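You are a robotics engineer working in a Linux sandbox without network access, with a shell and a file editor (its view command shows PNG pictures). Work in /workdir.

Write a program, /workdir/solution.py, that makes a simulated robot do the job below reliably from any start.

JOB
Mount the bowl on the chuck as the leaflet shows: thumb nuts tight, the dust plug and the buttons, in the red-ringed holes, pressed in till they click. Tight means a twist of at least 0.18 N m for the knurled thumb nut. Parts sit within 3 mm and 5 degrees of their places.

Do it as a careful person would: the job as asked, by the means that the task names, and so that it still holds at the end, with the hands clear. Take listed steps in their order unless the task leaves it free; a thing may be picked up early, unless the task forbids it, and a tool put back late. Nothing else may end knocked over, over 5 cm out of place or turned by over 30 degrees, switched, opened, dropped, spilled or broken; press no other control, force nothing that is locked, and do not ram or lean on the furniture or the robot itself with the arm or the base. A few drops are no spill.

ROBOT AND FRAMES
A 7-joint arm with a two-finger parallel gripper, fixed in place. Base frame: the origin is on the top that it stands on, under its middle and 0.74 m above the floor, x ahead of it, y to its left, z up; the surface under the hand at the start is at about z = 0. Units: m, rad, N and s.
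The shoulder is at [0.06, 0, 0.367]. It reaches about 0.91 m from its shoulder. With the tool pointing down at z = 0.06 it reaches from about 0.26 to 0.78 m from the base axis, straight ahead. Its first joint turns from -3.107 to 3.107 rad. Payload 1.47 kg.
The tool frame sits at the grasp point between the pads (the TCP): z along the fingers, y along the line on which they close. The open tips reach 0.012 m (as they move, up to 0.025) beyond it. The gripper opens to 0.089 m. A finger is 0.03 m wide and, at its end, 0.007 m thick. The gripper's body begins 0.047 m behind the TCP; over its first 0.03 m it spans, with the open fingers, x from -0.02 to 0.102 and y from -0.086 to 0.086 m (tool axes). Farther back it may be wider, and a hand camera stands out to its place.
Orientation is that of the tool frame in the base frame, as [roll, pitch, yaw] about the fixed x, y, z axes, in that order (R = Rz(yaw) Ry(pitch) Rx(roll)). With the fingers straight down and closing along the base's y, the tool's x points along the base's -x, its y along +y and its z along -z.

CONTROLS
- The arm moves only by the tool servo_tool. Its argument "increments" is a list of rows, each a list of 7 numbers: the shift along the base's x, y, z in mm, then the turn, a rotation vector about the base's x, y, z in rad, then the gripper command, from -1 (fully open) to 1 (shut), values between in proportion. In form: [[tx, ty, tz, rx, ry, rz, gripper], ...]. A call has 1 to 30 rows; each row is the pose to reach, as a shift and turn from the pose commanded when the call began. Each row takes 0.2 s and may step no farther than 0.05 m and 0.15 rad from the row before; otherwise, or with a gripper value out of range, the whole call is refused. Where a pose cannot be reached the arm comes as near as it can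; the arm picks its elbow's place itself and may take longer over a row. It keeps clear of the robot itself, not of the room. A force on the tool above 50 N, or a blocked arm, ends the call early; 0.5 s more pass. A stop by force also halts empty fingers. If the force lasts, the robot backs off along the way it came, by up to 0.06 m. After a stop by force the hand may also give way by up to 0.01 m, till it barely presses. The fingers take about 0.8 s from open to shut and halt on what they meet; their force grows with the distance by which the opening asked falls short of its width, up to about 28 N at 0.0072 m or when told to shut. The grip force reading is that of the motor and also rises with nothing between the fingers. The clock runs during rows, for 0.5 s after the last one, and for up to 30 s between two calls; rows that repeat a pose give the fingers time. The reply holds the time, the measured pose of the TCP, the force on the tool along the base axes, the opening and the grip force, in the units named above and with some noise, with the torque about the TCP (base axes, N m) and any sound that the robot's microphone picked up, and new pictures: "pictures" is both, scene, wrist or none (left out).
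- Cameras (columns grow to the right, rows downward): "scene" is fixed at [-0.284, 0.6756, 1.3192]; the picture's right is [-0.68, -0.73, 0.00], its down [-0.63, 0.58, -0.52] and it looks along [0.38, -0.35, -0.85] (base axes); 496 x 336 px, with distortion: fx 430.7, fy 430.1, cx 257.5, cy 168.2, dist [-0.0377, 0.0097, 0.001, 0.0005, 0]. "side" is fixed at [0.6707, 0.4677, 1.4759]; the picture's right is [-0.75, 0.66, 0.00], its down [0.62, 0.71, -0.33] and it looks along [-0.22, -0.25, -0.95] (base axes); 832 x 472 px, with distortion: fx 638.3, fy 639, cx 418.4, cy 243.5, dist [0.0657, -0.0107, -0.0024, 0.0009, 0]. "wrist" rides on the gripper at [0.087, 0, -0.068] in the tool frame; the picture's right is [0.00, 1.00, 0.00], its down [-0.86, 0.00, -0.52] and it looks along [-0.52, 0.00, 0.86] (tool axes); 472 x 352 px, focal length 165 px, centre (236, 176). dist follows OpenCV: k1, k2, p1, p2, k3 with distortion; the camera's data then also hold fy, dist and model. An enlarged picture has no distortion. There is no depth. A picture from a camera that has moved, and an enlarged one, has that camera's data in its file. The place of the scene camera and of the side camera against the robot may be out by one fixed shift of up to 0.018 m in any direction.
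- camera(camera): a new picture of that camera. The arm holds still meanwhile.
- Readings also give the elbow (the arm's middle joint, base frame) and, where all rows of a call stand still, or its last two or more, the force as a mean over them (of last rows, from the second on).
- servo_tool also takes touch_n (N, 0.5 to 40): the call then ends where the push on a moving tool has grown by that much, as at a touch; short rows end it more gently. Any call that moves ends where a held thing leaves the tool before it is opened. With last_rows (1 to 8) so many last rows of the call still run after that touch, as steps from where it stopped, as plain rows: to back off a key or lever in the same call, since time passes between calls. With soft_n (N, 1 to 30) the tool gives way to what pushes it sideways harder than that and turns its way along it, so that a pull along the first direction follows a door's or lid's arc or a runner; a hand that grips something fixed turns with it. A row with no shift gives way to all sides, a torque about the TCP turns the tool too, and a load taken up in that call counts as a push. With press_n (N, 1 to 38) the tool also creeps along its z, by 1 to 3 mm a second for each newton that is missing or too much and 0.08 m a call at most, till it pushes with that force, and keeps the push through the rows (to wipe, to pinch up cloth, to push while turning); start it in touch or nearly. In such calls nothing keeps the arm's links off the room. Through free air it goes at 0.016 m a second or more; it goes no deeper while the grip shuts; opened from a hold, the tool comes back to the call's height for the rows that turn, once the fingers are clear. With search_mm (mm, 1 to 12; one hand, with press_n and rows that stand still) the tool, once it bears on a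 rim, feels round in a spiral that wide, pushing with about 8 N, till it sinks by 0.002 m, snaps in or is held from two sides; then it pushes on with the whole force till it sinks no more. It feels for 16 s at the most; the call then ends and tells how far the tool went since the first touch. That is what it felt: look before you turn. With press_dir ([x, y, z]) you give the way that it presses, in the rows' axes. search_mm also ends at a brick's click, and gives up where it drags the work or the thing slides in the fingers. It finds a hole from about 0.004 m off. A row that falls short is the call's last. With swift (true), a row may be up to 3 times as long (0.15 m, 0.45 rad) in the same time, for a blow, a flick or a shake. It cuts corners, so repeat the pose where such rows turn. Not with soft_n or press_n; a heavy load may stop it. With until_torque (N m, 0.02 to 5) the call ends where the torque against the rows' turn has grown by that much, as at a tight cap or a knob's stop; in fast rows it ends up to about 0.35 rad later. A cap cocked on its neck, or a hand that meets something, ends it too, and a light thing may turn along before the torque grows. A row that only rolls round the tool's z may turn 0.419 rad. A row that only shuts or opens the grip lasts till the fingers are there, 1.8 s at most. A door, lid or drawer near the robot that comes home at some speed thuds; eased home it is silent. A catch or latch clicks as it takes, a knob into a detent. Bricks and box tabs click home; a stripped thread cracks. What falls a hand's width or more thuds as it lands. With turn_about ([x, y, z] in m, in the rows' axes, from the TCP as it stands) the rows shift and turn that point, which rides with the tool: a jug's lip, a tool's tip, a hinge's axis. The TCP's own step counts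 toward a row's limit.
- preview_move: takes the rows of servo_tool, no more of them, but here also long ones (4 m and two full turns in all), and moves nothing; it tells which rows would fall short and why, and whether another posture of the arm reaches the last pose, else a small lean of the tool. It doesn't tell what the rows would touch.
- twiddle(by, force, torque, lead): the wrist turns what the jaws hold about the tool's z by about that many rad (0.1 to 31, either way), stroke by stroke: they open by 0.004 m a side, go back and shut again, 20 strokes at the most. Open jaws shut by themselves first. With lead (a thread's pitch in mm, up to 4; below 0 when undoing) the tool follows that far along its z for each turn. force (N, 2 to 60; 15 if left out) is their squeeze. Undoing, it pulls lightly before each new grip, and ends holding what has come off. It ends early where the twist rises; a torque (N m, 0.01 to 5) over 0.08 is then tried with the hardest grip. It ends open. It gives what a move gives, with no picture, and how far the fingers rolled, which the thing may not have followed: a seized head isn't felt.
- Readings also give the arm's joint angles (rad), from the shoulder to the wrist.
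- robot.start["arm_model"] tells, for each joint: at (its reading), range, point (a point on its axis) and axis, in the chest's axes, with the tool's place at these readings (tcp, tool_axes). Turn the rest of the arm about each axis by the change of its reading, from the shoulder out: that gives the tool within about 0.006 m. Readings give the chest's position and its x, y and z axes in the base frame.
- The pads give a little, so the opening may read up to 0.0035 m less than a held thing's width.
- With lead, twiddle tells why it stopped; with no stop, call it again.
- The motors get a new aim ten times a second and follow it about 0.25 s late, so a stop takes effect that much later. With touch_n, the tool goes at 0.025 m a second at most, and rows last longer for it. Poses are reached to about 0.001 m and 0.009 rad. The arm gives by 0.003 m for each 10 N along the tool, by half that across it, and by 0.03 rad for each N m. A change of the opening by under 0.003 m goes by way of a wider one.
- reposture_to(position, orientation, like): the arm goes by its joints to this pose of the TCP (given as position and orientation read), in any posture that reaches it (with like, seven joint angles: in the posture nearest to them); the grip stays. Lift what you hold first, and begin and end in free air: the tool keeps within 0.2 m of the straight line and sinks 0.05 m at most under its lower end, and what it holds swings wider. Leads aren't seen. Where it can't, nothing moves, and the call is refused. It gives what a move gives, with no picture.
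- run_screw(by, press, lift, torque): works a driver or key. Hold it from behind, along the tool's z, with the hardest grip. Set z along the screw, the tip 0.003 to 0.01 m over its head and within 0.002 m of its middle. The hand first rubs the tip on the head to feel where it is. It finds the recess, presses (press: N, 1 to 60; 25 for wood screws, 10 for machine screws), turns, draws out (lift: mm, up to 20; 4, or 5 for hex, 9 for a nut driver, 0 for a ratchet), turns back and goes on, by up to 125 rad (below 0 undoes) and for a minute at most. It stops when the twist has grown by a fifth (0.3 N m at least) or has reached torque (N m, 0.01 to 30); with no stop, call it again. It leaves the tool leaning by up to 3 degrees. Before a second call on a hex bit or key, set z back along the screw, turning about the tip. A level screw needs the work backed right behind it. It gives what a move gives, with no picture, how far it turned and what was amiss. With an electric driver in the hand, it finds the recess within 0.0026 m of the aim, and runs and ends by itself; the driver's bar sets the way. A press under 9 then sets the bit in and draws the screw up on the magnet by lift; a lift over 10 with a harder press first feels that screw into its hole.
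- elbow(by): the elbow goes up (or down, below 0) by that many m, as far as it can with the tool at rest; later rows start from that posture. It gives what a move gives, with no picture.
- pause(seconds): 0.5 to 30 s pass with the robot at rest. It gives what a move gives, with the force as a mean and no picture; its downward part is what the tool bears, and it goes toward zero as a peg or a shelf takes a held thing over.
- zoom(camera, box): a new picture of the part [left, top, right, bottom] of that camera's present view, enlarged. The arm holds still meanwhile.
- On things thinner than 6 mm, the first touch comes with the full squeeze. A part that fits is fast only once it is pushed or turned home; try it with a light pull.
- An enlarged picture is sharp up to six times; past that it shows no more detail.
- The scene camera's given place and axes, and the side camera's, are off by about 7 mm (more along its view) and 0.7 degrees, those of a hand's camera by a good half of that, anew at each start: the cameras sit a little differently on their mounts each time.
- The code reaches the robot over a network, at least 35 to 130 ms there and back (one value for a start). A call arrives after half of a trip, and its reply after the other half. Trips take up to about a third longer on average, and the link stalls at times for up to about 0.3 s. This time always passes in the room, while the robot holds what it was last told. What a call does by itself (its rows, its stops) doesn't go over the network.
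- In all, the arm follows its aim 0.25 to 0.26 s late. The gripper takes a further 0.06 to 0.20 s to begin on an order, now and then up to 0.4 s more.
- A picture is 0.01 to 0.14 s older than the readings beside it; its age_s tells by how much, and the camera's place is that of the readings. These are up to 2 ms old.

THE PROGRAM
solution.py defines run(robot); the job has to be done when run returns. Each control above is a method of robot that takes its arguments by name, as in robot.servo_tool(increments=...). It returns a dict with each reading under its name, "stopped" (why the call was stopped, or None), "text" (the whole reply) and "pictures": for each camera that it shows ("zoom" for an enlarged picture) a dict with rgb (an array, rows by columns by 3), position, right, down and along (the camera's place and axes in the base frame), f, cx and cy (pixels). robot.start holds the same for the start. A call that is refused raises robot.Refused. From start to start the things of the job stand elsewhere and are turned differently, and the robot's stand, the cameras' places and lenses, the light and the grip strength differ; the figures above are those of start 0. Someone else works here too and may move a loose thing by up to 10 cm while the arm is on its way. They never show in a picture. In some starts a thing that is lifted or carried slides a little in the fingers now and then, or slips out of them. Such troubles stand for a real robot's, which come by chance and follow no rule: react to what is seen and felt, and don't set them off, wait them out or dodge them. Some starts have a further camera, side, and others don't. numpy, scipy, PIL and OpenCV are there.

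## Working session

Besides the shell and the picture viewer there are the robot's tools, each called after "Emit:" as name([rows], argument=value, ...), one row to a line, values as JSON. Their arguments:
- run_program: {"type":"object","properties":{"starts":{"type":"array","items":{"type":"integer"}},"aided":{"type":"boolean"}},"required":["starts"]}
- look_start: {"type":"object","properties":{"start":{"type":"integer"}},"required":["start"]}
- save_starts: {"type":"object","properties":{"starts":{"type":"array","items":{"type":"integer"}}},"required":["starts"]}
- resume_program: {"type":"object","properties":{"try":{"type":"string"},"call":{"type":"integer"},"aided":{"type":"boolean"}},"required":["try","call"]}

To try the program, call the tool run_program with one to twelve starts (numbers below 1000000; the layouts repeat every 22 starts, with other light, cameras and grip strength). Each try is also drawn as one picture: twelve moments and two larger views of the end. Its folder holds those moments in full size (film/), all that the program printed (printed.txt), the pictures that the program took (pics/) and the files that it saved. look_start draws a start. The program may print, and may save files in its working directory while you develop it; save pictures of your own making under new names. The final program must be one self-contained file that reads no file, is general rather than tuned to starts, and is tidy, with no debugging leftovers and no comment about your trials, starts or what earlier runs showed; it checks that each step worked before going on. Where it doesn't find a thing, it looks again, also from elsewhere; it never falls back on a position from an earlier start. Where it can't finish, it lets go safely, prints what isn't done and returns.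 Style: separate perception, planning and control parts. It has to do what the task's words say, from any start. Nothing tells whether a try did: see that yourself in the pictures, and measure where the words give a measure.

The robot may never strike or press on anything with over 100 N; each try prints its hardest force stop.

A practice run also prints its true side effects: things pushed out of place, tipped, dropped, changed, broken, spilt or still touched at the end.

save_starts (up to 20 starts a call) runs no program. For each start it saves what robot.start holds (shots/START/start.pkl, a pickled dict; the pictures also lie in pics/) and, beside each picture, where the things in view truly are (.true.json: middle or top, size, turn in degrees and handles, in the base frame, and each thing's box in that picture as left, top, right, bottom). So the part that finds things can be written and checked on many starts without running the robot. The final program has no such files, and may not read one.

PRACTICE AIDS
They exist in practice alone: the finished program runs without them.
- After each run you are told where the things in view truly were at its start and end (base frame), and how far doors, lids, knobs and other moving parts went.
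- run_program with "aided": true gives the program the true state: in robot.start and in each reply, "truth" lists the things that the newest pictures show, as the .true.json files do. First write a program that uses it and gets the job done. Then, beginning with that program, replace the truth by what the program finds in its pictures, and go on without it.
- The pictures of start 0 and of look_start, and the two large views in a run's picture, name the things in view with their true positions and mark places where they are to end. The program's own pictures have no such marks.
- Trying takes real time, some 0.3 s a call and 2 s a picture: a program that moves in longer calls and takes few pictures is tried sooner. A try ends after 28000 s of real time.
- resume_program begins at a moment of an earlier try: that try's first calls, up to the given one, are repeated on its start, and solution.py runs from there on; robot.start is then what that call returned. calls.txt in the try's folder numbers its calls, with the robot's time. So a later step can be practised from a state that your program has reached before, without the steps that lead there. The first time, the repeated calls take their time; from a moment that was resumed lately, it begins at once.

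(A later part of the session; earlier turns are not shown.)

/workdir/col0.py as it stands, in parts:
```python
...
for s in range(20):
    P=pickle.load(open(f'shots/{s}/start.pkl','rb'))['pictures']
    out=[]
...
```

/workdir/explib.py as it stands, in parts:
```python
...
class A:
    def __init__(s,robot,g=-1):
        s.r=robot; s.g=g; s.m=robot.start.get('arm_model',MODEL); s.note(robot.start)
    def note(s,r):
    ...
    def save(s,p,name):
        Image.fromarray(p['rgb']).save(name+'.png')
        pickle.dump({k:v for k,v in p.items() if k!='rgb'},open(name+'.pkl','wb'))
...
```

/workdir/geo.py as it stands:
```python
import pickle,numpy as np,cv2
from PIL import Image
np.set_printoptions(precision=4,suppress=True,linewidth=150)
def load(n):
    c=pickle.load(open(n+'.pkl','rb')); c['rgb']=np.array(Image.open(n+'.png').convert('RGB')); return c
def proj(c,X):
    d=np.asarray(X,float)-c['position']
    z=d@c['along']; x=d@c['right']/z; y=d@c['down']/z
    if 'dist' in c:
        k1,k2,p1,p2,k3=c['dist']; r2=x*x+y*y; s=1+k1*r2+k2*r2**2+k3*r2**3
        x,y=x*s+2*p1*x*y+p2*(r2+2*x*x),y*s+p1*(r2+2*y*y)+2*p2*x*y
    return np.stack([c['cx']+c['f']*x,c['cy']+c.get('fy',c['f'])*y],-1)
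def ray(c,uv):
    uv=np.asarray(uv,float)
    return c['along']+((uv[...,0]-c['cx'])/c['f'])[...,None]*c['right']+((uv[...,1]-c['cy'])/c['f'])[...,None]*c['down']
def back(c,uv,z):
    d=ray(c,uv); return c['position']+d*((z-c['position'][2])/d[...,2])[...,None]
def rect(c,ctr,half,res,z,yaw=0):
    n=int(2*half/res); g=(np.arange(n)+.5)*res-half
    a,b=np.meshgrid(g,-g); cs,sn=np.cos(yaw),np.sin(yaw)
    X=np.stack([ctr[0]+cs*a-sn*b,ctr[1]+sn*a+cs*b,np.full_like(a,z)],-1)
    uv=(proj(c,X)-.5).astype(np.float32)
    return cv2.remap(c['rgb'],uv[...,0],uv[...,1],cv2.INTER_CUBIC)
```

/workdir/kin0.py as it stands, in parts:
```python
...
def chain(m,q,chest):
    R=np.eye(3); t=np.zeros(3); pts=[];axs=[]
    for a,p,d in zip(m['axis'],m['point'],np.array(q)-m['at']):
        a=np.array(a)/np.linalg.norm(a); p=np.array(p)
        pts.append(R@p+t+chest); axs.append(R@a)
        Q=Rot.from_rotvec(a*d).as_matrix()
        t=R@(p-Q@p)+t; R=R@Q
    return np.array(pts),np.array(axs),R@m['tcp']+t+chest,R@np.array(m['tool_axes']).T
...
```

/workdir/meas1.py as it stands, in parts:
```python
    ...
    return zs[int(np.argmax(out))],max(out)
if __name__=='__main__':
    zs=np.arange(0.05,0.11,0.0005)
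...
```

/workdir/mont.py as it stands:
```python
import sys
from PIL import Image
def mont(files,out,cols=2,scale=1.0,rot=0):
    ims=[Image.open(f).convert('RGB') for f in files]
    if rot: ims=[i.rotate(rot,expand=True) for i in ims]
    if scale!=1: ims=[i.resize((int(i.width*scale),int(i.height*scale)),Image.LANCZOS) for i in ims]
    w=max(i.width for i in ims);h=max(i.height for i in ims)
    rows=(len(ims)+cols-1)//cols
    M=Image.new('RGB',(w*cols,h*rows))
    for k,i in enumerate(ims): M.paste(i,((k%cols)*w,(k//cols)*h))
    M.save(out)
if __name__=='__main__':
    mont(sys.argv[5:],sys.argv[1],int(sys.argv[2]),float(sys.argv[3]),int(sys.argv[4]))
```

View /workdir/tmp/m.png

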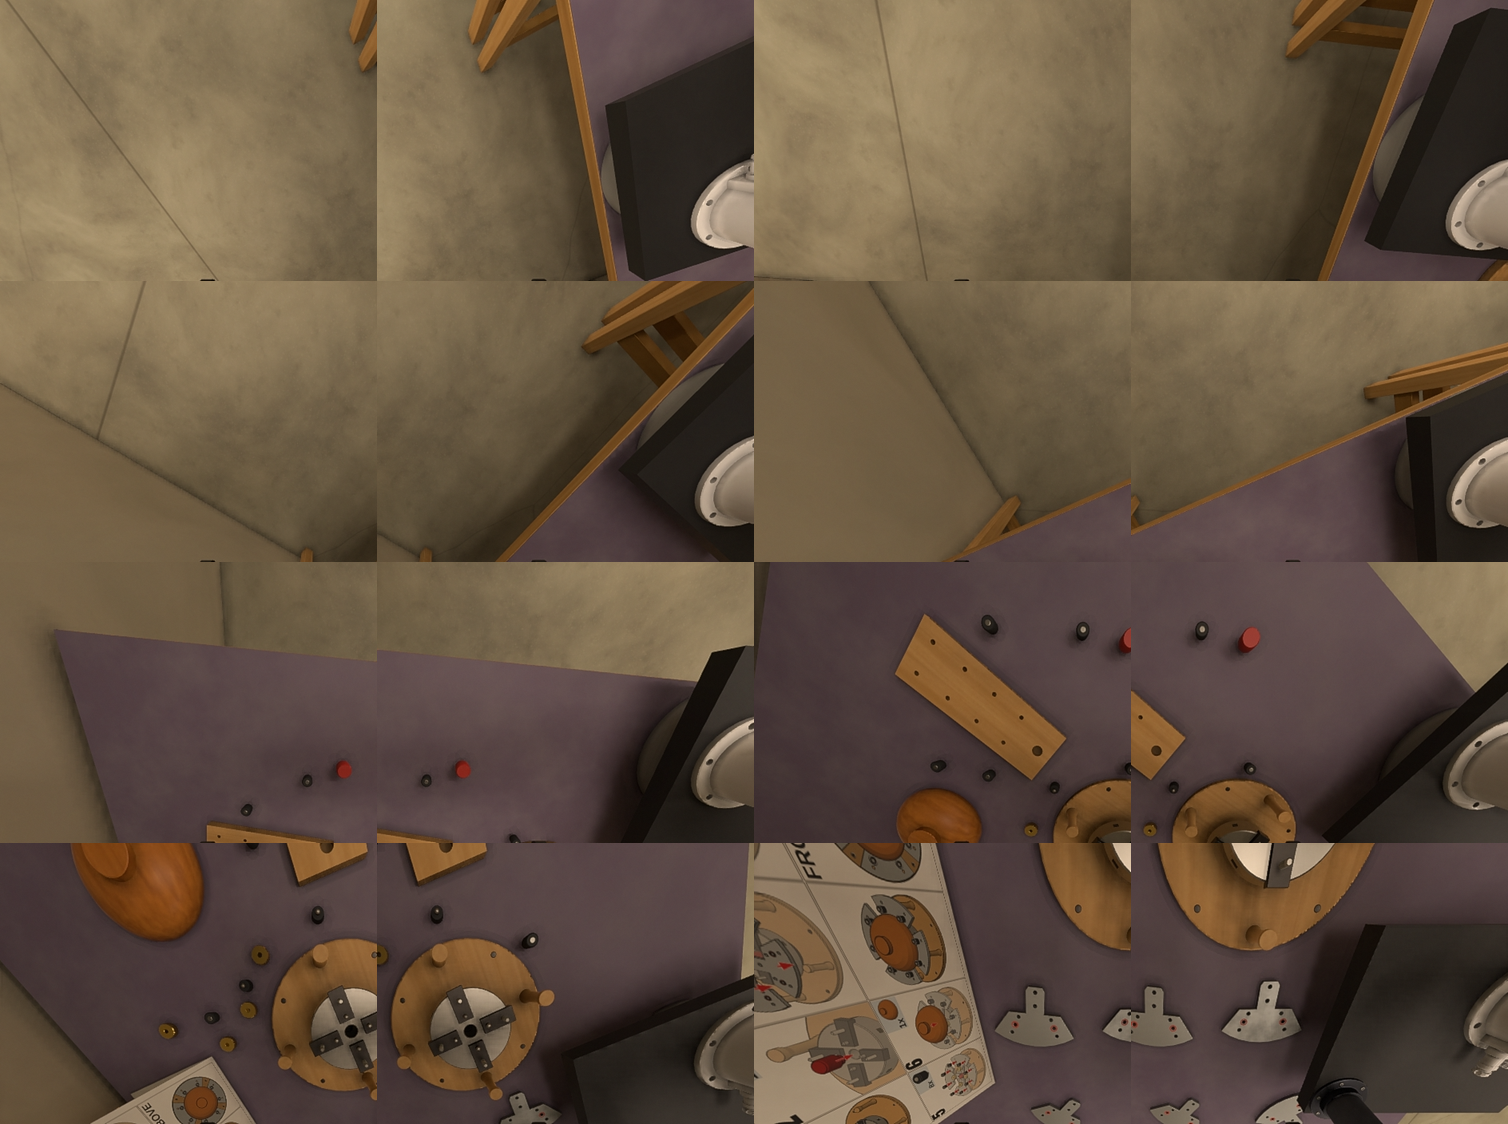

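```bash
cd /workdir && mkdir -p src && cat > kinv.py <<'EOF'
import numpy as np, pickle, cv2
from scipy.spatial.transform import Rotation as Rot
from geo import proj
from PIL import Image
def frames(m,q,ch):
    R=np.eye(3); t=np.zeros(3); out=[]
    for a,p,d in zip(m['axis'],m['point'],np.array(q)-m['at']):
        a=np.array(a)/np.linalg.norm(a); p=np.array(p)+ch
        Q=Rot.from_rotvec(a*d).as_matrix(); t=R@(p-Q@p)+t; R=R@Q; out.append((R,t))
    return out
if __name__=='__main__':
    data=[]
    for s in range(20):
        st=pickle.load(open(f'shots/{s}/start.pkl','rb')); m=st['arm_model']; ch=np.array([0,0,0.367])
        F0=frames(m,np.zeros(7),ch)
        for k in('scene','side'):
            c=st['pictures'][k]; L=np.log(cv2.GaussianBlur(c['rgb'],(0,0),0.8).astype(float)+4)
            RG=L[...,0]-L[...,1]; BG=L[...,2]-L[...,1]
            bg=((RG+BG>0.17)&(BG>0)&(L.mean(2)>3.6)&(L.mean(2)<5.1))|((RG<-0.25))|((BG-RG<-0.33))
            data.append((c,bg,F0))
    ims=[]
    for link,(z0,z1) in enumerate([(0.2,0.46),(0.28,0.62),(0.5,0.76),(0.58,0.9),(0.8,1.08),(0.93,1.15),(1.05,1.3)]):
        g=np.arange(-0.2,0.2,0.005); gz=np.arange(z0,z1,0.005)
        X=np.stack(np.meshgrid(g+0.04,g,gz,indexing='ij'),-1); cnt=np.zeros(X.shape[:3])
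        for c,bg,F0 in data:
            R,t=F0[link]; Y=(X-t)@R
            d=(Y-c['position'])@c['along']
            uv=proj(c,Y).astype(int); H,W=bg.shape
            ok=(uv[...,0]>=0)&(uv[...,0]<W)&(uv[...,1]>=0)&(uv[...,1]<H)&(d>0.1)&(np.linalg.norm(Y-c['position'],axis=-1)<1.5*d)
            cnt+=ok&bg[np.clip(uv[...,1],0,H-1),np.clip(uv[...,0],0,W-1)]
        row=[]
        for ax in (1,0):
            a=np.clip(255-cnt.min(ax).T[::-1]*30,0,255).astype(np.uint8)
            a=cv2.cvtColor(cv2.resize(a,None,fx=3,fy=3,interpolation=0),cv2.COLOR_GRAY2RGB)
            for v in np.arange(-0.15,0.2,0.05): cv2.line(a,(int((v+0.2+(0.01 if ax==1 else 0))*600),0),(int((v+0.2+(0.01 if ax==1 else 0))*600),999),(255,0,0) if abs(v)<.01 else (0,150,255),1)
            for z in np.arange(0.2,1.3,0.05):
                y=int((gz[-1]-z)*600); cv2.line(a,(0,y),(20,y),(0,255,0),1); cv2.putText(a,'%.2f'%z,(0,y),0,0.35,(0,255,0))
            p=np.zeros((210,245,3),np.uint8); p[:a.shape[0],:a.shape[1]]=a; row.append(p)
        ims.append(np.vstack(row))
    Image.fromarray(np.hstack(ims)).save('tmp/m.png')
EOF
python kinv.py; grep -n reposture runs/00[5-9]*/calls.txt runs/013*/calls.txt | head -8 | cut -c1-200
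```

```text
runs/006_start0/calls.txt:1:1 6.1 s reposture_to
runs/007_start0/calls.txt:1:1 3.5 s reposture_to
runs/008_start0/calls.txt:1:1 3.8 s reposture_to
runs/009_start0/calls.txt:1:1 3.5 s reposture_to
runs/013_start10/calls.txt:1:1 5.3 s reposture_to
runs/013_start6/calls.txt:1:1 5.3 s reposture_to
```

View /workdir/tmp/m.png

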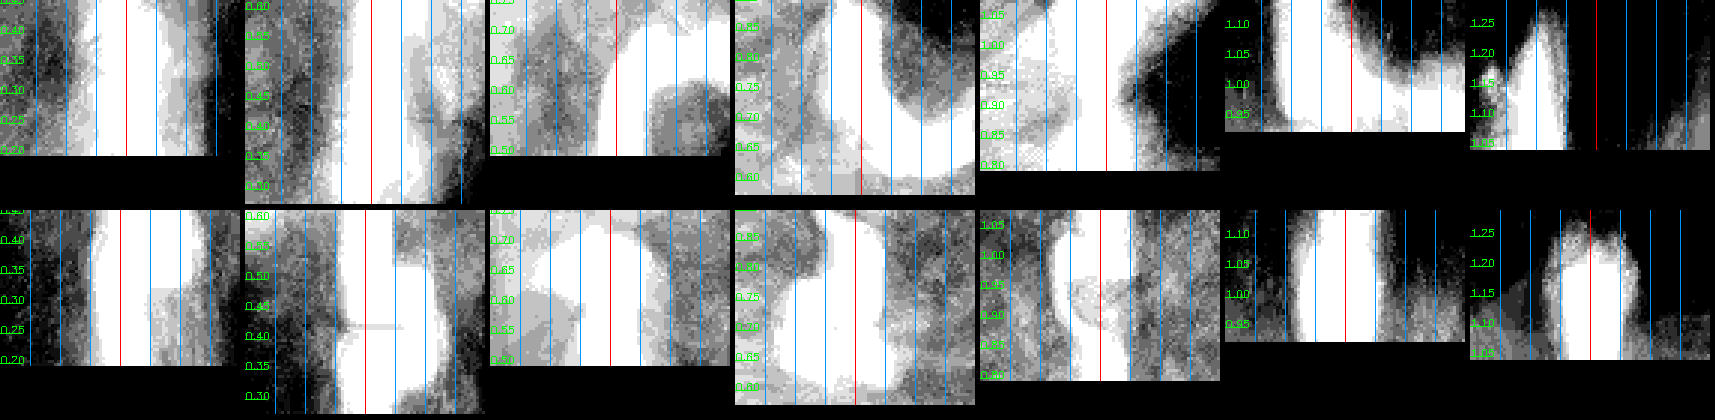

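```bash
cd /workdir && cat > kinv2.py <<'EOF'
from kinv import *
S=[(0,0.06,0,0.29,0.055),(0,0.06,0,0.367,0.06),
(1,0.06,0.08,0.367,0.055),(1,0.06,0.08,0.43,0.05),(1,0.06,0.06,0.485,0.05),(1,0.06,0.01,0.52,0.05),(1,0.06,0,0.57,0.047),
(2,0.075,0.01,0.61,0.05),(2,0.1125,0.025,0.66,0.052),
(3,0.1125,-0.07,0.66,0.053),(3,0.08,-0.075,0.71,0.048),(3,0.045,-0.05,0.755,0.047),(3,0.035,0,0.785,0.045),(3,0.035,0,0.83,0.043),
(4,0.035,-0.01,0.875,0.04),(4,0.035,-0.04,0.915,0.035),(4,0.035,-0.055,0.96,0.033),(4,0.035,-0.04,1.0,0.045),
(5,0.035,0.02,1.0,0.047),(5,-0.041,0,1.0,0.047),(5,-0.041,0,1.05,0.045),(6,-0.041,0,1.1,0.042),(6,-0.041,0,1.15,0.04)]
ims=[]
for s,k in [(0,'side'),(1,'side'),(6,'side'),(7,'side'),(10,'side'),(12,'side'),(13,'side'),(8,'side'),(17,'side')]:
    st=pickle.load(open(f'shots/{s}/start.pkl','rb')); m=st['arm_model']; F0=frames(m,np.zeros(7),np.array([0,0,.367])); c=st['pictures'][k]; im=c['rgb'].copy()
    for l,x,y,z,r in S:
        R,t=F0[l]; Y=(np.array([x,y,z])-t)@R; u,v=proj(c,Y); d=(Y-c['position'])@c['along']
        if d>0.1: cv2.circle(im,(int(u),int(v)),int(c['f']*r/d),[(255,0,0),(0,200,0),(0,0,255),(255,128,0),(255,0,255),(0,200,200),(0,0,0)][l],1,cv2.LINE_AA)
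    for z in np.arange(.1,1.3,.1):
        Y=np.array([-.105,.18,z]); u,v=proj(c,Y); d=(Y-c['position'])@c['along']
        if d>0.2: cv2.circle(im,(int(u),int(v)),int(c['f']*.022/d),(255,255,0),1,cv2.LINE_AA)
    ims.append(cv2.resize(im,(640,int(640*im.shape[0]/im.shape[1])))[:363]); p=np.zeros((363,640,3),np.uint8); p[:ims[-1].shape[0]]=ims[-1]; ims[-1]=p
Image.fromarray(np.vstack([np.hstack(ims[i:i+3]) for i in (0,3,6)])).save('tmp/m.png')
for s in range(20):
    st=pickle.load(open(f'shots/{s}/start.pkl','rb')); print(s,st['joint angles'],st['pictures']['scene']['position'])
EOF
python kinv2.py; python - <<'EOF'
import json,glob
for s in range(20):
    for f in glob.glob(f'/workdir/shots/{s}/pics/*.true.json'):
        for t in json.load(open(f))['things']:
            if t['name'] not in('bowl jaw','rubber button','knurled thumb nut','red dust plug','upturned cherry bowl'): print(s,t)
EOF
grep -rhi "leaflet" runs/*/printed.txt | head -3
```

```text
0 [1.628, -0.585, -1.161, 2.26, -0.574, 1.203, -2.374] [-0.284   0.6756  1.3192]
1 [1.627, -0.702, -1.281, 2.046, -0.681, 1.384, -2.564] [-0.3274 -0.6135  0.8679]
2 [-0.983, -0.389, 0.079, 2.253, 0.031, 1.278, 2.224] [-0.259  -0.651   0.8622]
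3 [-0.935, -0.244, 0.361, 2.131, 0.091, 1.239, 2.527] [0.649  0.6259 1.0574]
4 [-1.691, -0.922, 1.199, 2.222, 0.848, 1.435, 2.295] [0.5366 0.573  0.9828]
5 [1.51, -0.593, -1.225, 2.311, -0.618, 1.14, -2.503] [0.228  0.639  0.6986]
6 [1.517, -0.74, -1.225, 2.276, -0.73, 1.262, -2.477] [0.0013 0.3708 1.0934]
7 [1.497, 1.082, -1.963, 2.203, 0.953, 1.566, 2.339] [-0.3271  1.1635  0.9457]
8 [-0.627, -0.075, 0.143, 2.147, 0.012, 1.07, 2.651] [0.5688 0.211  1.5613]
9 [-1.672, -0.827, 1.1, 2.108, 0.717, 1.51, 2.342] [0.1356 0.782  0.7107]
10 [0.885, -0.225, -0.267, 2.105, -0.063, 1.255, -2.499] [-0.7589  0.4548  1.1812]
11 [1.215, -0.634, -0.77, 2.3, -0.436, 1.347, -2.487] [0.5089 0.3491 1.1527]
12 [0.443, 0.01, 0.112, 1.847, -0.002, 1.285, -2.587] [ 0.2463 -0.5115  0.9914]
13 [1.607, -0.538, -1.192, 2.3, -0.555, 1.126, -2.409] [0.565  0.1483 1.2159]
14 [1.216, -0.021, 0.11, 1.962, 0.002, 1.199, -1.815] [-0.6813  0.445   1.0478]
15 [1.564, -0.597, -1.197, 2.288, -0.604, 1.171, -2.443] [0.6292 0.9789 0.3612]
16 [-1.686, -0.916, 1.169, 2.192, 0.826, 1.468, 2.306] [-0.0087 -0.2634  1.1559]
17 [1.583, -0.716, -1.096, 2.257, -0.648, 1.323, -2.347] [ 0.5547 -0.5331  0.9861]
18 [-1.412, -0.347, 0.084, 2.435, 0.033, 1.052, 1.791] [ 0.1903 -0.2097  1.2728]
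19 [-0.379, -0.037, -0.195, 1.887, -0.007, 1.29, 2.569] [0.6503 0.6132 1.0043]
3 {'name': 'peg board', 'centre': [0.235, -0.23, 0.009], 'size': [0.256, 0.096, 0.018], 'yaw': -90.0, 'tilt': 0, 'foot_top_z': [0.0, 0.018], 'box': [155, 0, 292, 52]}
3 {'name': 'peg board', 'centre': [0.235, -0.23, 0.009], 'size': [0.256, 0.096, 0.018], 'yaw': -90.0, 'tilt': 0, 'foot_top_z': [0.0, 0.018], 'box': [476, 208, 541, 248]}
3 {'name': 'peg board', 'centre': [0.235, -0.23, 0.009], 'size': [0.256, 0.096, 0.018], 'yaw': -90.0, 'tilt': 0, 'foot_top_z': [0.0, 0.018], 'box': [203, 77, 252, 124]}
```

View /workdir/tmp/m.png

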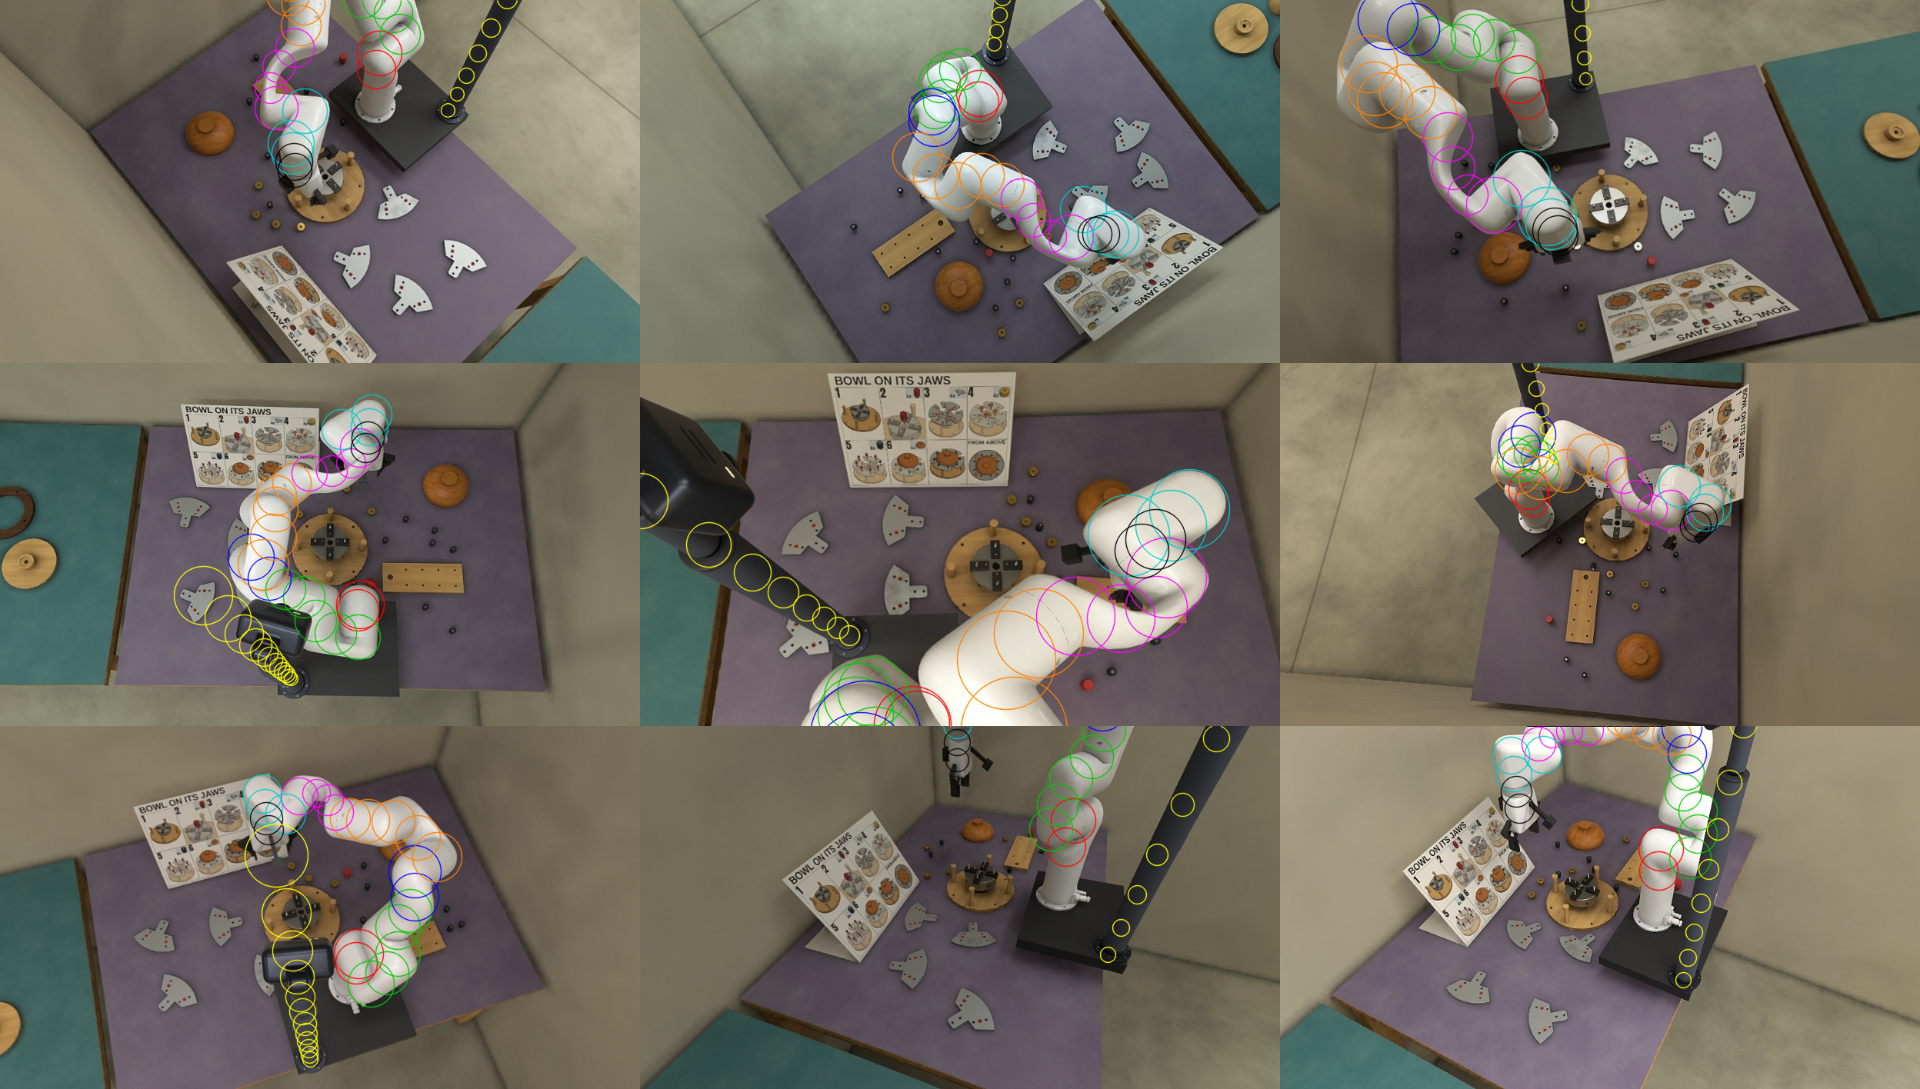

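```bash
cd /workdir && python mont.py tmp/m.png 4 1.0 0 runs/005_start0/nutz0.png runs/005_start0/nutz1.png runs/005_start0/butz0.png runs/005_start0/butz1.png runs/005_start0/bowlz0.png runs/005_start0/bowlz1.png runs/012_start0/b0_held.png runs/012_start0/b0_over.png runs/011_start0/nut_held.png runs/011_start0/nut_touch.png runs/009_start0/jaw_held.png runs/012_start0/bowl_held.png; python mont.py tmp/m3.png 4 0.6 0 runs/005_start0/p?.png
```

```text
(no output)
```

View /workdir/tmp/m.png

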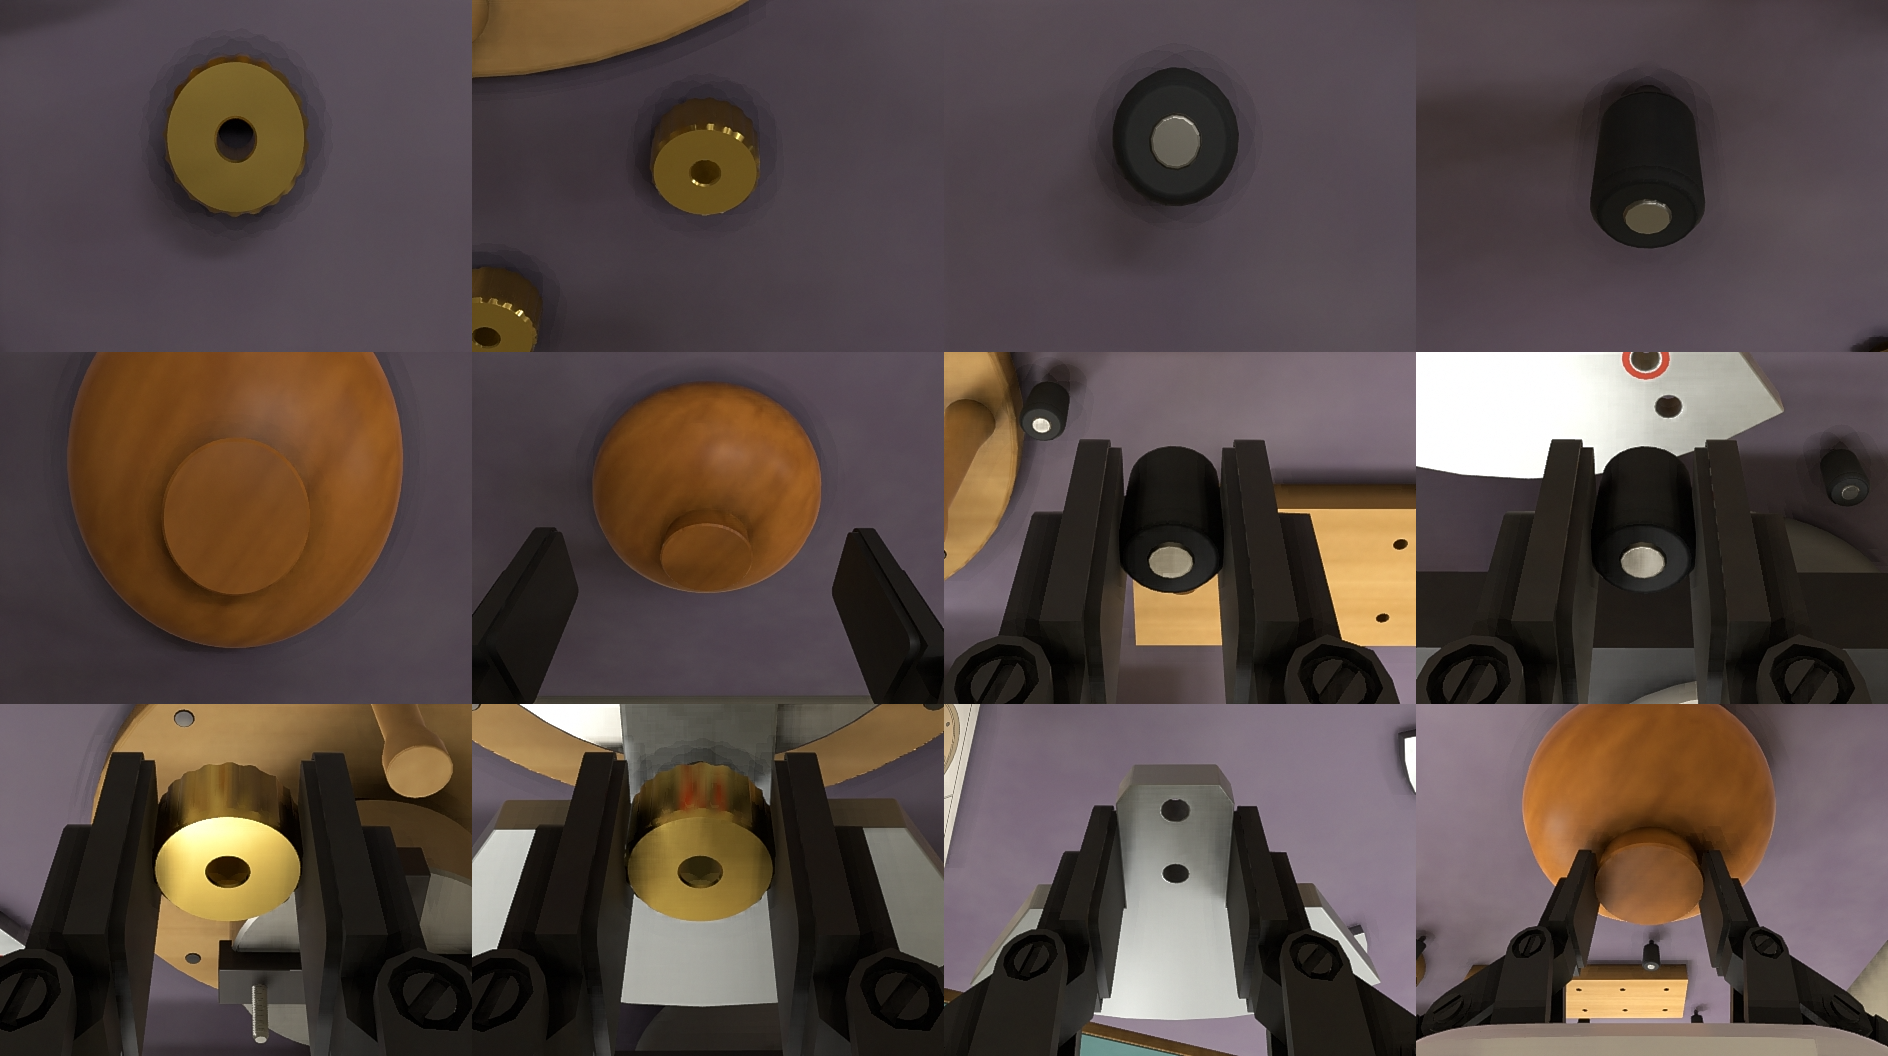

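```bash
cd /workdir && cat > src/a_shapes.py <<'EOF'
"""Mount the bowl on the chuck as the leaflet shows.

The order of work is: dust plug, four jaws, four thumb nuts, eight buttons, bowl.
The file has four parts: shapes, perception, planning and control.
Poses are 4 x 4 matrices in the base frame; units are m, rad and N.
"""
import itertools
from dataclasses import dataclass

import cv2
import numpy as np
from scipy.optimize import least_squares
from scipy.spatial.transform import Rotation

# =============================================================================
# Shapes: poses, solids, and the measures of the robot and of the parts
# =============================================================================

UP = np.array([0.0, 0.0, 1.0])


def pose(position=(0, 0, 0), rotvec=(0, 0, 0)):
    matrix = np.eye(4)
    matrix[:3, :3] = Rotation.from_rotvec(np.array(rotvec, float)).as_matrix()
    matrix[:3, 3] = position
    return matrix


def shift(x=0.0, y=0.0, z=0.0):
    return pose((x, y, z))


def spin(angle):
    return pose(rotvec=(0, 0, angle))


def pitch(angle):
    return pose(rotvec=(0, angle, 0))


def apply(matrix, points):
    return np.asarray(points, float) @ matrix[:3, :3].T + matrix[:3, 3]


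def wrap(angle):
    return (angle + np.pi) % (2 * np.pi) - np.pi


def polar(radius, angle):
    return np.stack([radius * np.cos(angle), radius * np.sin(angle)], -1)


def bearing(vector):
    return np.arctan2(vector[1], vector[0])


def pose_gap(start, goal):
    """Shift and rotation vector, in base axes, that lead from one pose to another."""
    turn = Rotation.from_matrix(goal[:3, :3] @ start[:3, :3].T).as_rotvec()
    return goal[:3, 3] - start[:3, 3], turn


def tool_down(heading, tilt=0.0):
    """Fingers down with the camera's side at `heading`; `tilt` swings the tips that way."""
    return spin(heading) @ pitch(-tilt) @ np.diag([1.0, -1.0, -1.0, 1.0])


class Solid:
    """A box (three half sizes) or a cylinder along its z (radius and half length)."""

    def __init__(self, frame, half):
        self.frame, self.half = frame, np.array(half, float)
        self.inverse = np.linalg.inv(frame)
        self.reach = np.linalg.norm(self.half)

    def distance(self, points):
        local = np.abs(apply(self.inverse, points))
        if len(self.half) == 2:
            local = np.stack([np.hypot(local[..., 0], local[..., 1]), local[..., 2]], -1)
        beyond = local - self.half
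        return np.linalg.norm(np.maximum(beyond, 0), axis=-1) + np.minimum(beyond.max(-1), 0)


def box(frame, low, high):
    low, high = np.array(low), np.array(high)
    return Solid(frame @ shift(*(low + high) / 2), (high - low) / 2)


def cylinder(frame, radius, bottom, top):
    return Solid(frame @ shift(z=(bottom + top) / 2), (radius, (top - bottom) / 2))


# The robot.
ARM_FOOT = np.array([0.06, 0.0])
FULL_OPENING = 0.0889
PAD_HALF_WIDTH = 0.015
CAMERA_ON_TOOL = np.array([0.087, 0.0, -0.068])
STAND = [
    box(shift(), (-0.135, -0.125, 0.06), (0.135, 0.22, 0.10)),
    cylinder(shift(), 0.13, 0.0, 0.06),
    cylinder(shift(*ARM_FOOT), 0.064, 0.10, 0.13),
    cylinder(shift(*ARM_FOOT), 0.052, 0.10, 0.28),
    cylinder(shift(-0.105, 0.18), 0.04, 0.10, 0.13),
    cylinder(shift(-0.105, 0.18), 0.023, 0.10, 0.82),
    cylinder(shift(-0.095, 0.18), 0.07, 0.80, 0.93),
]
# Balls that cover the arm when it points straight up: link, x, y, z, radius.
ARM_BALLS = np.array([
    (0, 0.06, 0, 0.30, 0.05), (0, 0.06, 0, 0.367, 0.056),
    (1, 0.06, 0.08, 0.367, 0.055), (1, 0.06, 0.08, 0.43, 0.05), (1, 0.06, 0.06, 0.485, 0.05),
    (1, 0.06, 0.01, 0.52, 0.05), (1, 0.06, 0, 0.57, 0.047),
    (2, 0.075, 0.01, 0.61, 0.05), (2, 0.1125, 0.025, 0.66, 0.052),
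    (3, 0.1125, -0.075, 0.66, 0.056), (3, 0.08, -0.08, 0.71, 0.052),
    (3, 0.045, -0.055, 0.755, 0.05), (3, 0.035, 0, 0.785, 0.045), (3, 0.035, 0, 0.83, 0.043),
    (4, 0.035, -0.01, 0.875, 0.04), (4, 0.035, -0.04, 0.915, 0.035),
    (4, 0.035, -0.055, 0.96, 0.035), (4, 0.035, -0.04, 1.0, 0.047),
    (5, 0.035, 0.02, 1.0, 0.05), (5, -0.041, 0, 0.99, 0.05), (5, -0.041, 0, 1.05, 0.047),
    (6, -0.041, 0, 1.09, 0.045),
])


def tip_reach(opening):
    """How far the fingertips stand beyond the TCP at this opening."""
    return 0.055 * np.sqrt(1 - ((opening - 0.018) / 0.11) ** 2) - 0.0299


def hand_balls(opening):
    """Balls (x, y, z, radius) that cover the gripper and its camera, in the tool frame."""
    tip, balls = tip_reach(opening), []
    for side in (-1, 1):
        for back, thick in ((0, 0.007), (0.008, 0.007), (0.016, 0.012), (0.026, 0.013), (0.038, 0.014)):
            for x, y in itertools.product(np.linspace(-PAD_HALF_WIDTH, PAD_HALF_WIDTH, 4), (0, thick)):
                balls.append((x, side * (opening / 2 + y), tip - back, 0))
        balls.append((0, side * (opening / 2 + 0.014), tip - 0.048, 0.015))
        balls.append((0, side * (opening / 2 + 0.028), tip - 0.064, 0.016))
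        balls.append((0, side * (opening / 4 + 0.034), tip / 2 - 0.075, 0.017))
        balls.append((0, side * 0.02, -0.067, 0.022))
        balls.append((0, side * 0.022, -0.10, 0.034))
    balls += [(0, 0, -0.13, 0.04), (0.055, 0, -0.11, 0.022)]
    balls += [(x, y, z, 0.014) for x, z in ((0.075, -0.066), (0.094, -0.08), (0.085, -0.095))
              for y in (-0.011, 0.011)]
    return np.array(balls)
EOF
cat > src/c_plan.py <<'EOF'


# =============================================================================
# Planning: postures, clearances, routes and grasps
# =============================================================================

class Chain:
    """Forward and inverse kinematics of the arm, for many postures at once."""

    ROLL_JOINTS = [0, 2, 4, 6]

    def __init__(self, start):
        model, chest = start["arm_model"], np.array(start["chest position"])
        self.low, self.high = np.array(model["range"]).T
        self._describe(np.array(model["axis"]), np.array(model["point"]) + chest)
        tool = shift(*(model["tcp"] + chest))
        tool[:3, :3] = Rotation.from_matrix(np.array(model["tool_axes"]).T).as_matrix()
        upright = self.links(-np.array([model["at"]]))[0]
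        self._describe(np.einsum("jab,jb->ja", upright[:, :3, :3], self.axes),
                       np.array([apply(link, point) for link, point in zip(upright, self.points)]))
        self.tool = upright[-1] @ tool

    def _describe(self, axes, points):
        self.axes, self.points = axes / np.linalg.norm(axes, axis=1, keepdims=True), points
        self.cross = np.cross(np.eye(3), self.axes[:, None])

    def links(self, postures):
        """The motion of each link away from the upright posture: (postures, 7, 4, 4)."""
        angle = postures[:, :, None, None]
        turn = np.eye(3) + np.sin(angle) * self.cross + (1 - np.cos(angle)) * (self.cross @ self.cross)
        motion = np.zeros((len(postures), 7, 4, 4))
        motion[..., :3, :3], motion[..., 3, 3] = turn, 1
        motion[..., :3, 3] = self.points - np.einsum("njab,jb->nja", turn, self.points)
        for joint in range(1, 7):
            motion[:, joint] = motion[:, joint - 1] @ motion[:, joint]
        return motion

    def tool_poses(self, postures):
        return self.links(np.atleast_2d(postures))[:, -1] @ self.tool

    def solve(self, goals, seeds):
        """The postures next to the seeds that reach the goal poses, and which of them do."""
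        postures = np.array(seeds, float)
        goals = np.broadcast_to(goals, (len(postures), 4, 4))
        busy = np.arange(len(postures))
        for _ in range(45):
            links = self.links(postures[busy])
            tool = links[:, -1] @ self.tool
            turn = Rotation.from_matrix(goals[busy, :3, :3] @ tool[:, :3, :3].transpose(0, 2, 1))
            error = np.hstack([goals[busy, :3, 3] - tool[:, :3, 3], 0.3 * turn.as_rotvec()])
            axes = np.einsum("njab,jb->nja", links[..., :3, :3], self.axes)
            points = np.einsum("njab,jb->nja", links[..., :3, :3], self.points) + links[..., :3, 3]
            jacobian = np.concatenate([np.cross(axes, tool[:, None, :3, 3] - points), 0.3 * axes], -1)
            gram = jacobian.transpose(0, 2, 1) @ jacobian + 2e-4 * np.eye(6)
            step = (jacobian @ np.linalg.solve(gram, error[..., None]))[..., 0]
            postures[busy] += step / np.maximum(1, np.abs(step).max(1, keepdims=True) / 0.5)
            busy = busy[np.abs(error).max(1) > 2e-4]
            if not len(busy):
                break
        reached = np.ones(len(postures), bool)
        reached[busy] = False
        return postures, reached

    def room_to_limits(self, postures):
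        return np.minimum(postures - self.low, self.high - postures).min(-1)

    def postures_for(self, goals, unusual):
        """Postures within the joint ranges that reach the goals, and the goal of each.

        The usual posture has the elbow up and the wrist not turned over."""
        swivels = (0, -0.6, 0.6, -1.3, 1.3) if unusual else (0,)
        wrists = ((0, 1.0), (np.pi, -1.2)) if unusual else ((0, 1.0),)
        seeds, owners = [], []
        for (index, goal), swivel, (roll, bend) in itertools.product(enumerate(goals), swivels, wrists):
            wrist = apply(goal, (0, 0, -0.25))[:2] - ARM_FOOT
            lean = 2.2 * (np.linalg.norm(wrist) - 0.4) if not swivel else 0.7
            seeds.append((bearing(wrist) - swivel, lean, swivel, 2.0 - max(lean, 0), roll, bend, 0))
            owners.append(index)
        seeds, owners = np.array(seeds), np.array(owners)
        goals = np.asarray(goals)[owners]
        offset = self.tool_poses(seeds)[:, :3, :3].transpose(0, 2, 1) @ goals[:, :3, :3]
        seeds[:, 6] = np.arctan2(offset[:, 1, 0] - offset[:, 0, 1], offset[:, 0, 0] + offset[:, 1, 1])
        postures, reached = self.solve(goals, seeds)
        postures[:, self.ROLL_JOINTS] = wrap(postures[:, self.ROLL_JOINTS])
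        keep = reached & (self.room_to_limits(postures) > 0.06)
        return postures[keep], owners[keep]


class Space:
    """The solids of the room, and the room that they leave to the hand and the arm."""

    FAR = 0.05

    def __init__(self, chain, solids, walls):
        self.chain, self.solids, self.walls = chain, solids, walls
        self.links = ARM_BALLS[:, 0].astype(int)

    def _gaps(self, centres, radii, solids):
        """Per row of balls, the least distance to the solids and the walls, up to FAR."""
        gaps = np.full(len(centres), self.FAR)
        middle = centres.mean(1)
        extent = (np.linalg.norm(centres - middle[:, None], axis=-1) + radii).max(1)
        for solid in solids:
            near = np.nonzero(solid.distance(middle) - extent < self.FAR)[0]
            if len(near):
                gaps[near] = np.minimum(gaps[near], (solid.distance(centres[near]) - radii).min(1))
        for normal, offset in self.walls:
            gaps = np.minimum(gaps, (offset - centres[..., :2] @ normal - radii).min(1))
        return gaps

    def hand_gaps(self, tools, balls):
        """Clearance of balls that ride on the tool: from the solids, and from the table."""
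        centres = np.einsum("nab,kb->nka", tools[:, :3, :3], balls[:, :3]) + tools[:, None, :3, 3]
        return self._gaps(centres, balls[:, 3], self.solids + STAND), (centres[..., 2] - balls[:, 3]).min(1)

    def arm_gaps(self, postures, balls):
        """Clearance of the arm's links from the room, the stand and the arm itself."""
        links = self.chain.links(postures)
        motion, radii = links[:, self.links], ARM_BALLS[:, 4]
        centres = np.einsum("nkab,kb->nka", motion[..., :3, :3], ARM_BALLS[:, 1:4]) + motion[..., :3, 3]
        moving, inner, outer = self.links >= 1, self.links <= 1, self.links >= 4
        gaps = self._gaps(centres[:, moving], radii[moving], self.solids) - 0.01
        gaps = np.minimum(gaps, self._gaps(centres[:, moving], radii[moving], STAND[:3] + STAND[4:]))
        gaps = np.minimum(gaps, self._gaps(centres[:, outer], radii[outer], STAND[3:4]))
        gaps = np.minimum(gaps, (centres[..., 2] - radii).min(1) - 0.005)
        tools, coarse = links[:, -1] @ self.chain.tool, balls[balls[:, 3] > 0]
        hand = np.einsum("nab,kb->nka", tools[:, :3, :3], coarse[:, :3]) + tools[:, None, :3, 3]
        ends, sizes = np.concatenate([centres[:, outer], hand], 1), np.r_[radii[outer], coarse[:, 3]]
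        apart = np.linalg.norm(ends[:, :, None] - centres[:, None, inner], axis=-1)
        return np.minimum(gaps, (apart - sizes[:, None] - radii[inner]).min((1, 2)))

    def gaps(self, postures, balls):
        """Clearance of the whole robot, with what it holds."""
        hand = np.minimum(*self.hand_gaps(self.chain.tool_poses(postures), balls))
        return np.minimum(hand, self.arm_gaps(postures, balls))


class Router:
    """Finds a way through joint space that keeps the robot clear of the room."""

    MARGIN = 0.022
    LEVERS = np.array([0.6, 0.6, 0.45, 0.5, 0.3, 0.3, 0.13])

    def __init__(self, space, balls, start, goal):
        self.space, self.chain, self.balls = space, space.chain, balls
        self.ends = np.array([start, goal])
        self.end_gaps = space.gaps(self.ends, balls)

    def length(self, first, second):
        return np.linalg.norm((first - second) * self.LEVERS, axis=-1)

    def is_free(self, first, second):
        """Whether the straight way keeps the margin, which may shrink to that of the route's ends."""
        postures = np.linspace(first, second, int(self.length(first, second) / 0.015) + 2)
        asked = self.end_gaps - 0.002 + 0.1 * self.length(postures[:, None], self.ends)
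        asked = np.minimum(self.MARGIN, asked.min(1))
        return all((self.space.gaps(postures[part], self.balls) >= asked[part]).all()
                   for part in (slice(2, None, 5), slice(None)) if len(postures[part]))

    def find(self):
        """The postures to pass, the goal last; None where there is no way."""
        start, goal = self.ends
        routes = [[start, goal]]
        for level in (0.15, 0.21, 0.28, 0.36):
            tools = self.chain.tool_poses(self.ends)
            tools[:, 2, 3] = np.maximum(tools[:, 2, 3], level)
            (first, last), reached = self.chain.solve(tools, self.ends)
            if reached.all() and self.chain.room_to_limits(np.array([first, last])).min() > 0.02:
                routes.append([start, first, last, goal])
        for route in routes:
            if all(self.is_free(*leg) for leg in zip(route, route[1:])):
                return self._shorten(route)[1:]
        route = self._grow_trees()
        return route and self._shorten(route)[1:]

    def _shorten(self, route):
        if len(route) <= 2:
            return route
        ahead = next((i for i in range(len(route) - 1, 1, -1) if self.is_free(route[0], route[i])), 1)
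        return [route[0]] + self._shorten(route[ahead:])

    def _grow_trees(self):
        """Grows random trees from both ends till they meet."""
        random = np.random.default_rng(0)
        trees = [[[end]] for end in self.ends]
        for attempt in range(1200):
            own, other = trees[attempt % 2], trees[1 - attempt % 2]
            aim = self.ends[0] + random.random() * (self.ends[1] - self.ends[0])
            aim = aim + random.normal(0, 0.3 + attempt / 600, 7)
            aim = np.clip(aim, self.chain.low + 0.06, self.chain.high - 0.06)
            branch = min(own, key=lambda path: self.length(path[-1], aim))
            aim = branch[-1] + (aim - branch[-1]) * min(1, 0.3 / self.length(branch[-1], aim))
            if self.is_free(branch[-1], aim):
                own.append(branch + [aim])
                meeting = min(other, key=lambda path: self.length(path[-1], aim))
                if self.is_free(aim, meeting[-1]):
                    route = own[-1] + meeting[::-1]
                    return route if attempt % 2 == 0 else route[::-1]
        return None
EOF
cat > t_plan.py <<'EOF'
import pickle,time
exec(open('src/a_shapes.py').read()+open('src/c_plan.py').read())
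np.set_printoptions(precision=3,suppress=True,linewidth=170)
st=pickle.load(open('shots/16/start.pkl','rb')); ch=Chain(st)
print(ch.axes,ch.points,ch.tool); print(ch.tool_poses(np.array(st['joint angles'])),st['position'])
sp=Space(ch,[cylinder(shift(.27,0),.125,0,.1)],[]); B=hand_balls(0.03)
for x in (0.17,0.19,0.21,0.23,0.25,0.27,0.3):
    t=time.time(); G=[shift(x,0,0.135)@tool_down(h) for h in np.arange(12)*np.pi/6]
    Q,o=ch.postures_for(G,True); g=sp.arm_gaps(Q,B); hg=sp.hand_gaps(np.array(G),B)[0]
    k=np.argsort(-g)[:2]
    print(x,len(Q),(g>0).sum(),g[k],Q[k[0]],Q[k[1]],hg.max(),round(time.time()-t,2))
    Q,o=ch.postures_for(G,False)
    if len(Q): print('   usual',len(Q),sp.arm_gaps(Q,B).max(),Q[0])
for p in [(-.24,.18),(-.24,.44),(-.13,.41),(0.84,.2),(.7,.55)]:
    G=[shift(*p,0.03 if p[0]!=.7 else .085)@tool_down(h) for h in np.arange(12)*np.pi/6]
    Q,o=ch.postures_for(G,True)
    if not len(Q): print(p,'none'); continue
    g=sp.arm_gaps(Q,B); k=np.argsort(-g)[:1]; print(p,len(Q),(g>0).sum(),g[k],Q[k[0]])
    G=[shift(*p,0.15)@G[o[k[0]]]@shift(*-G[o[k[0]]][:3,3]@G[o[k[0]]][:3,:3])]; q,ok=ch.solve(G[0],Q[k])
    t=time.time(); r=Router(sp,B,np.array([0,0,0,2,0,1.14,0]),q[0]).find(); print(np.array(r),time.time()-t)
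EOF
python t_plan.py
```

```text
[[ 0.  0.  1.]
 [-0.  1.  0.]
 [ 0.  0.  1.]
 [ 0.  1.  0.]
 [ 0. -0.  1.]
 [-0.  1. -0.]
 [-0.  0.  1.]] [[ 0.06  -0.     0.367]
 [ 0.06  -0.     0.367]
 [ 0.06  -0.     0.66 ]
 [ 0.113 -0.     0.66 ]
 [ 0.035 -0.     1.002]
 [ 0.035 -0.     1.002]
 [-0.041 -0.     1.099]] [[-1.     0.    -0.    -0.041]
 [-0.    -1.     0.    -0.   ]
 [-0.     0.     1.     1.249]
 [ 0.     0.     0.     1.   ]]
[[[-1.    -0.001  0.002  0.459]
  [-0.001  1.     0.001 -0.062]
  [-0.002  0.001 -1.     0.332]
  [ 0.     0.     0.     1.   ]]] [0.4588, -0.0618, 0.332]
0.17 48 36 [0.008 0.008] [ 0.852 -0.355 -0.581  3.018  2.7   -0.463 -0.348] [ 0.852 -0.355 -0.582  3.018  2.7   -0.463  0.176] 0.010228252268653412 0.03
0.19 46 35 [0.027 0.027] [ 0.845 -0.262 -0.646  2.939  2.767 -0.441 -0.49 ] [ 0.845 -0.262 -0.646  2.939  2.767 -0.441  0.033] 0.010228252268653426 0.01
0.21 46 46 [0.04 0.04] [ 0.843 -0.174 -0.712  2.86   2.866 -0.428 -2.751] [ 2.531  0.144 -2.616  2.853 -2.964 -0.42   2.889] 0.010228252268653426 0.01Traceback (most recent call last):
  File "/workdir/t_plan.py", line 11, in <module>
    print(x,len(Q),(g>0).sum(),g[k],Q[k[0]],Q[k[1]],hg.max(),round(time.time()-t,2))
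                                      ~^^^
IndexError: index 0 is out of bounds for axis 0 with size 0
```

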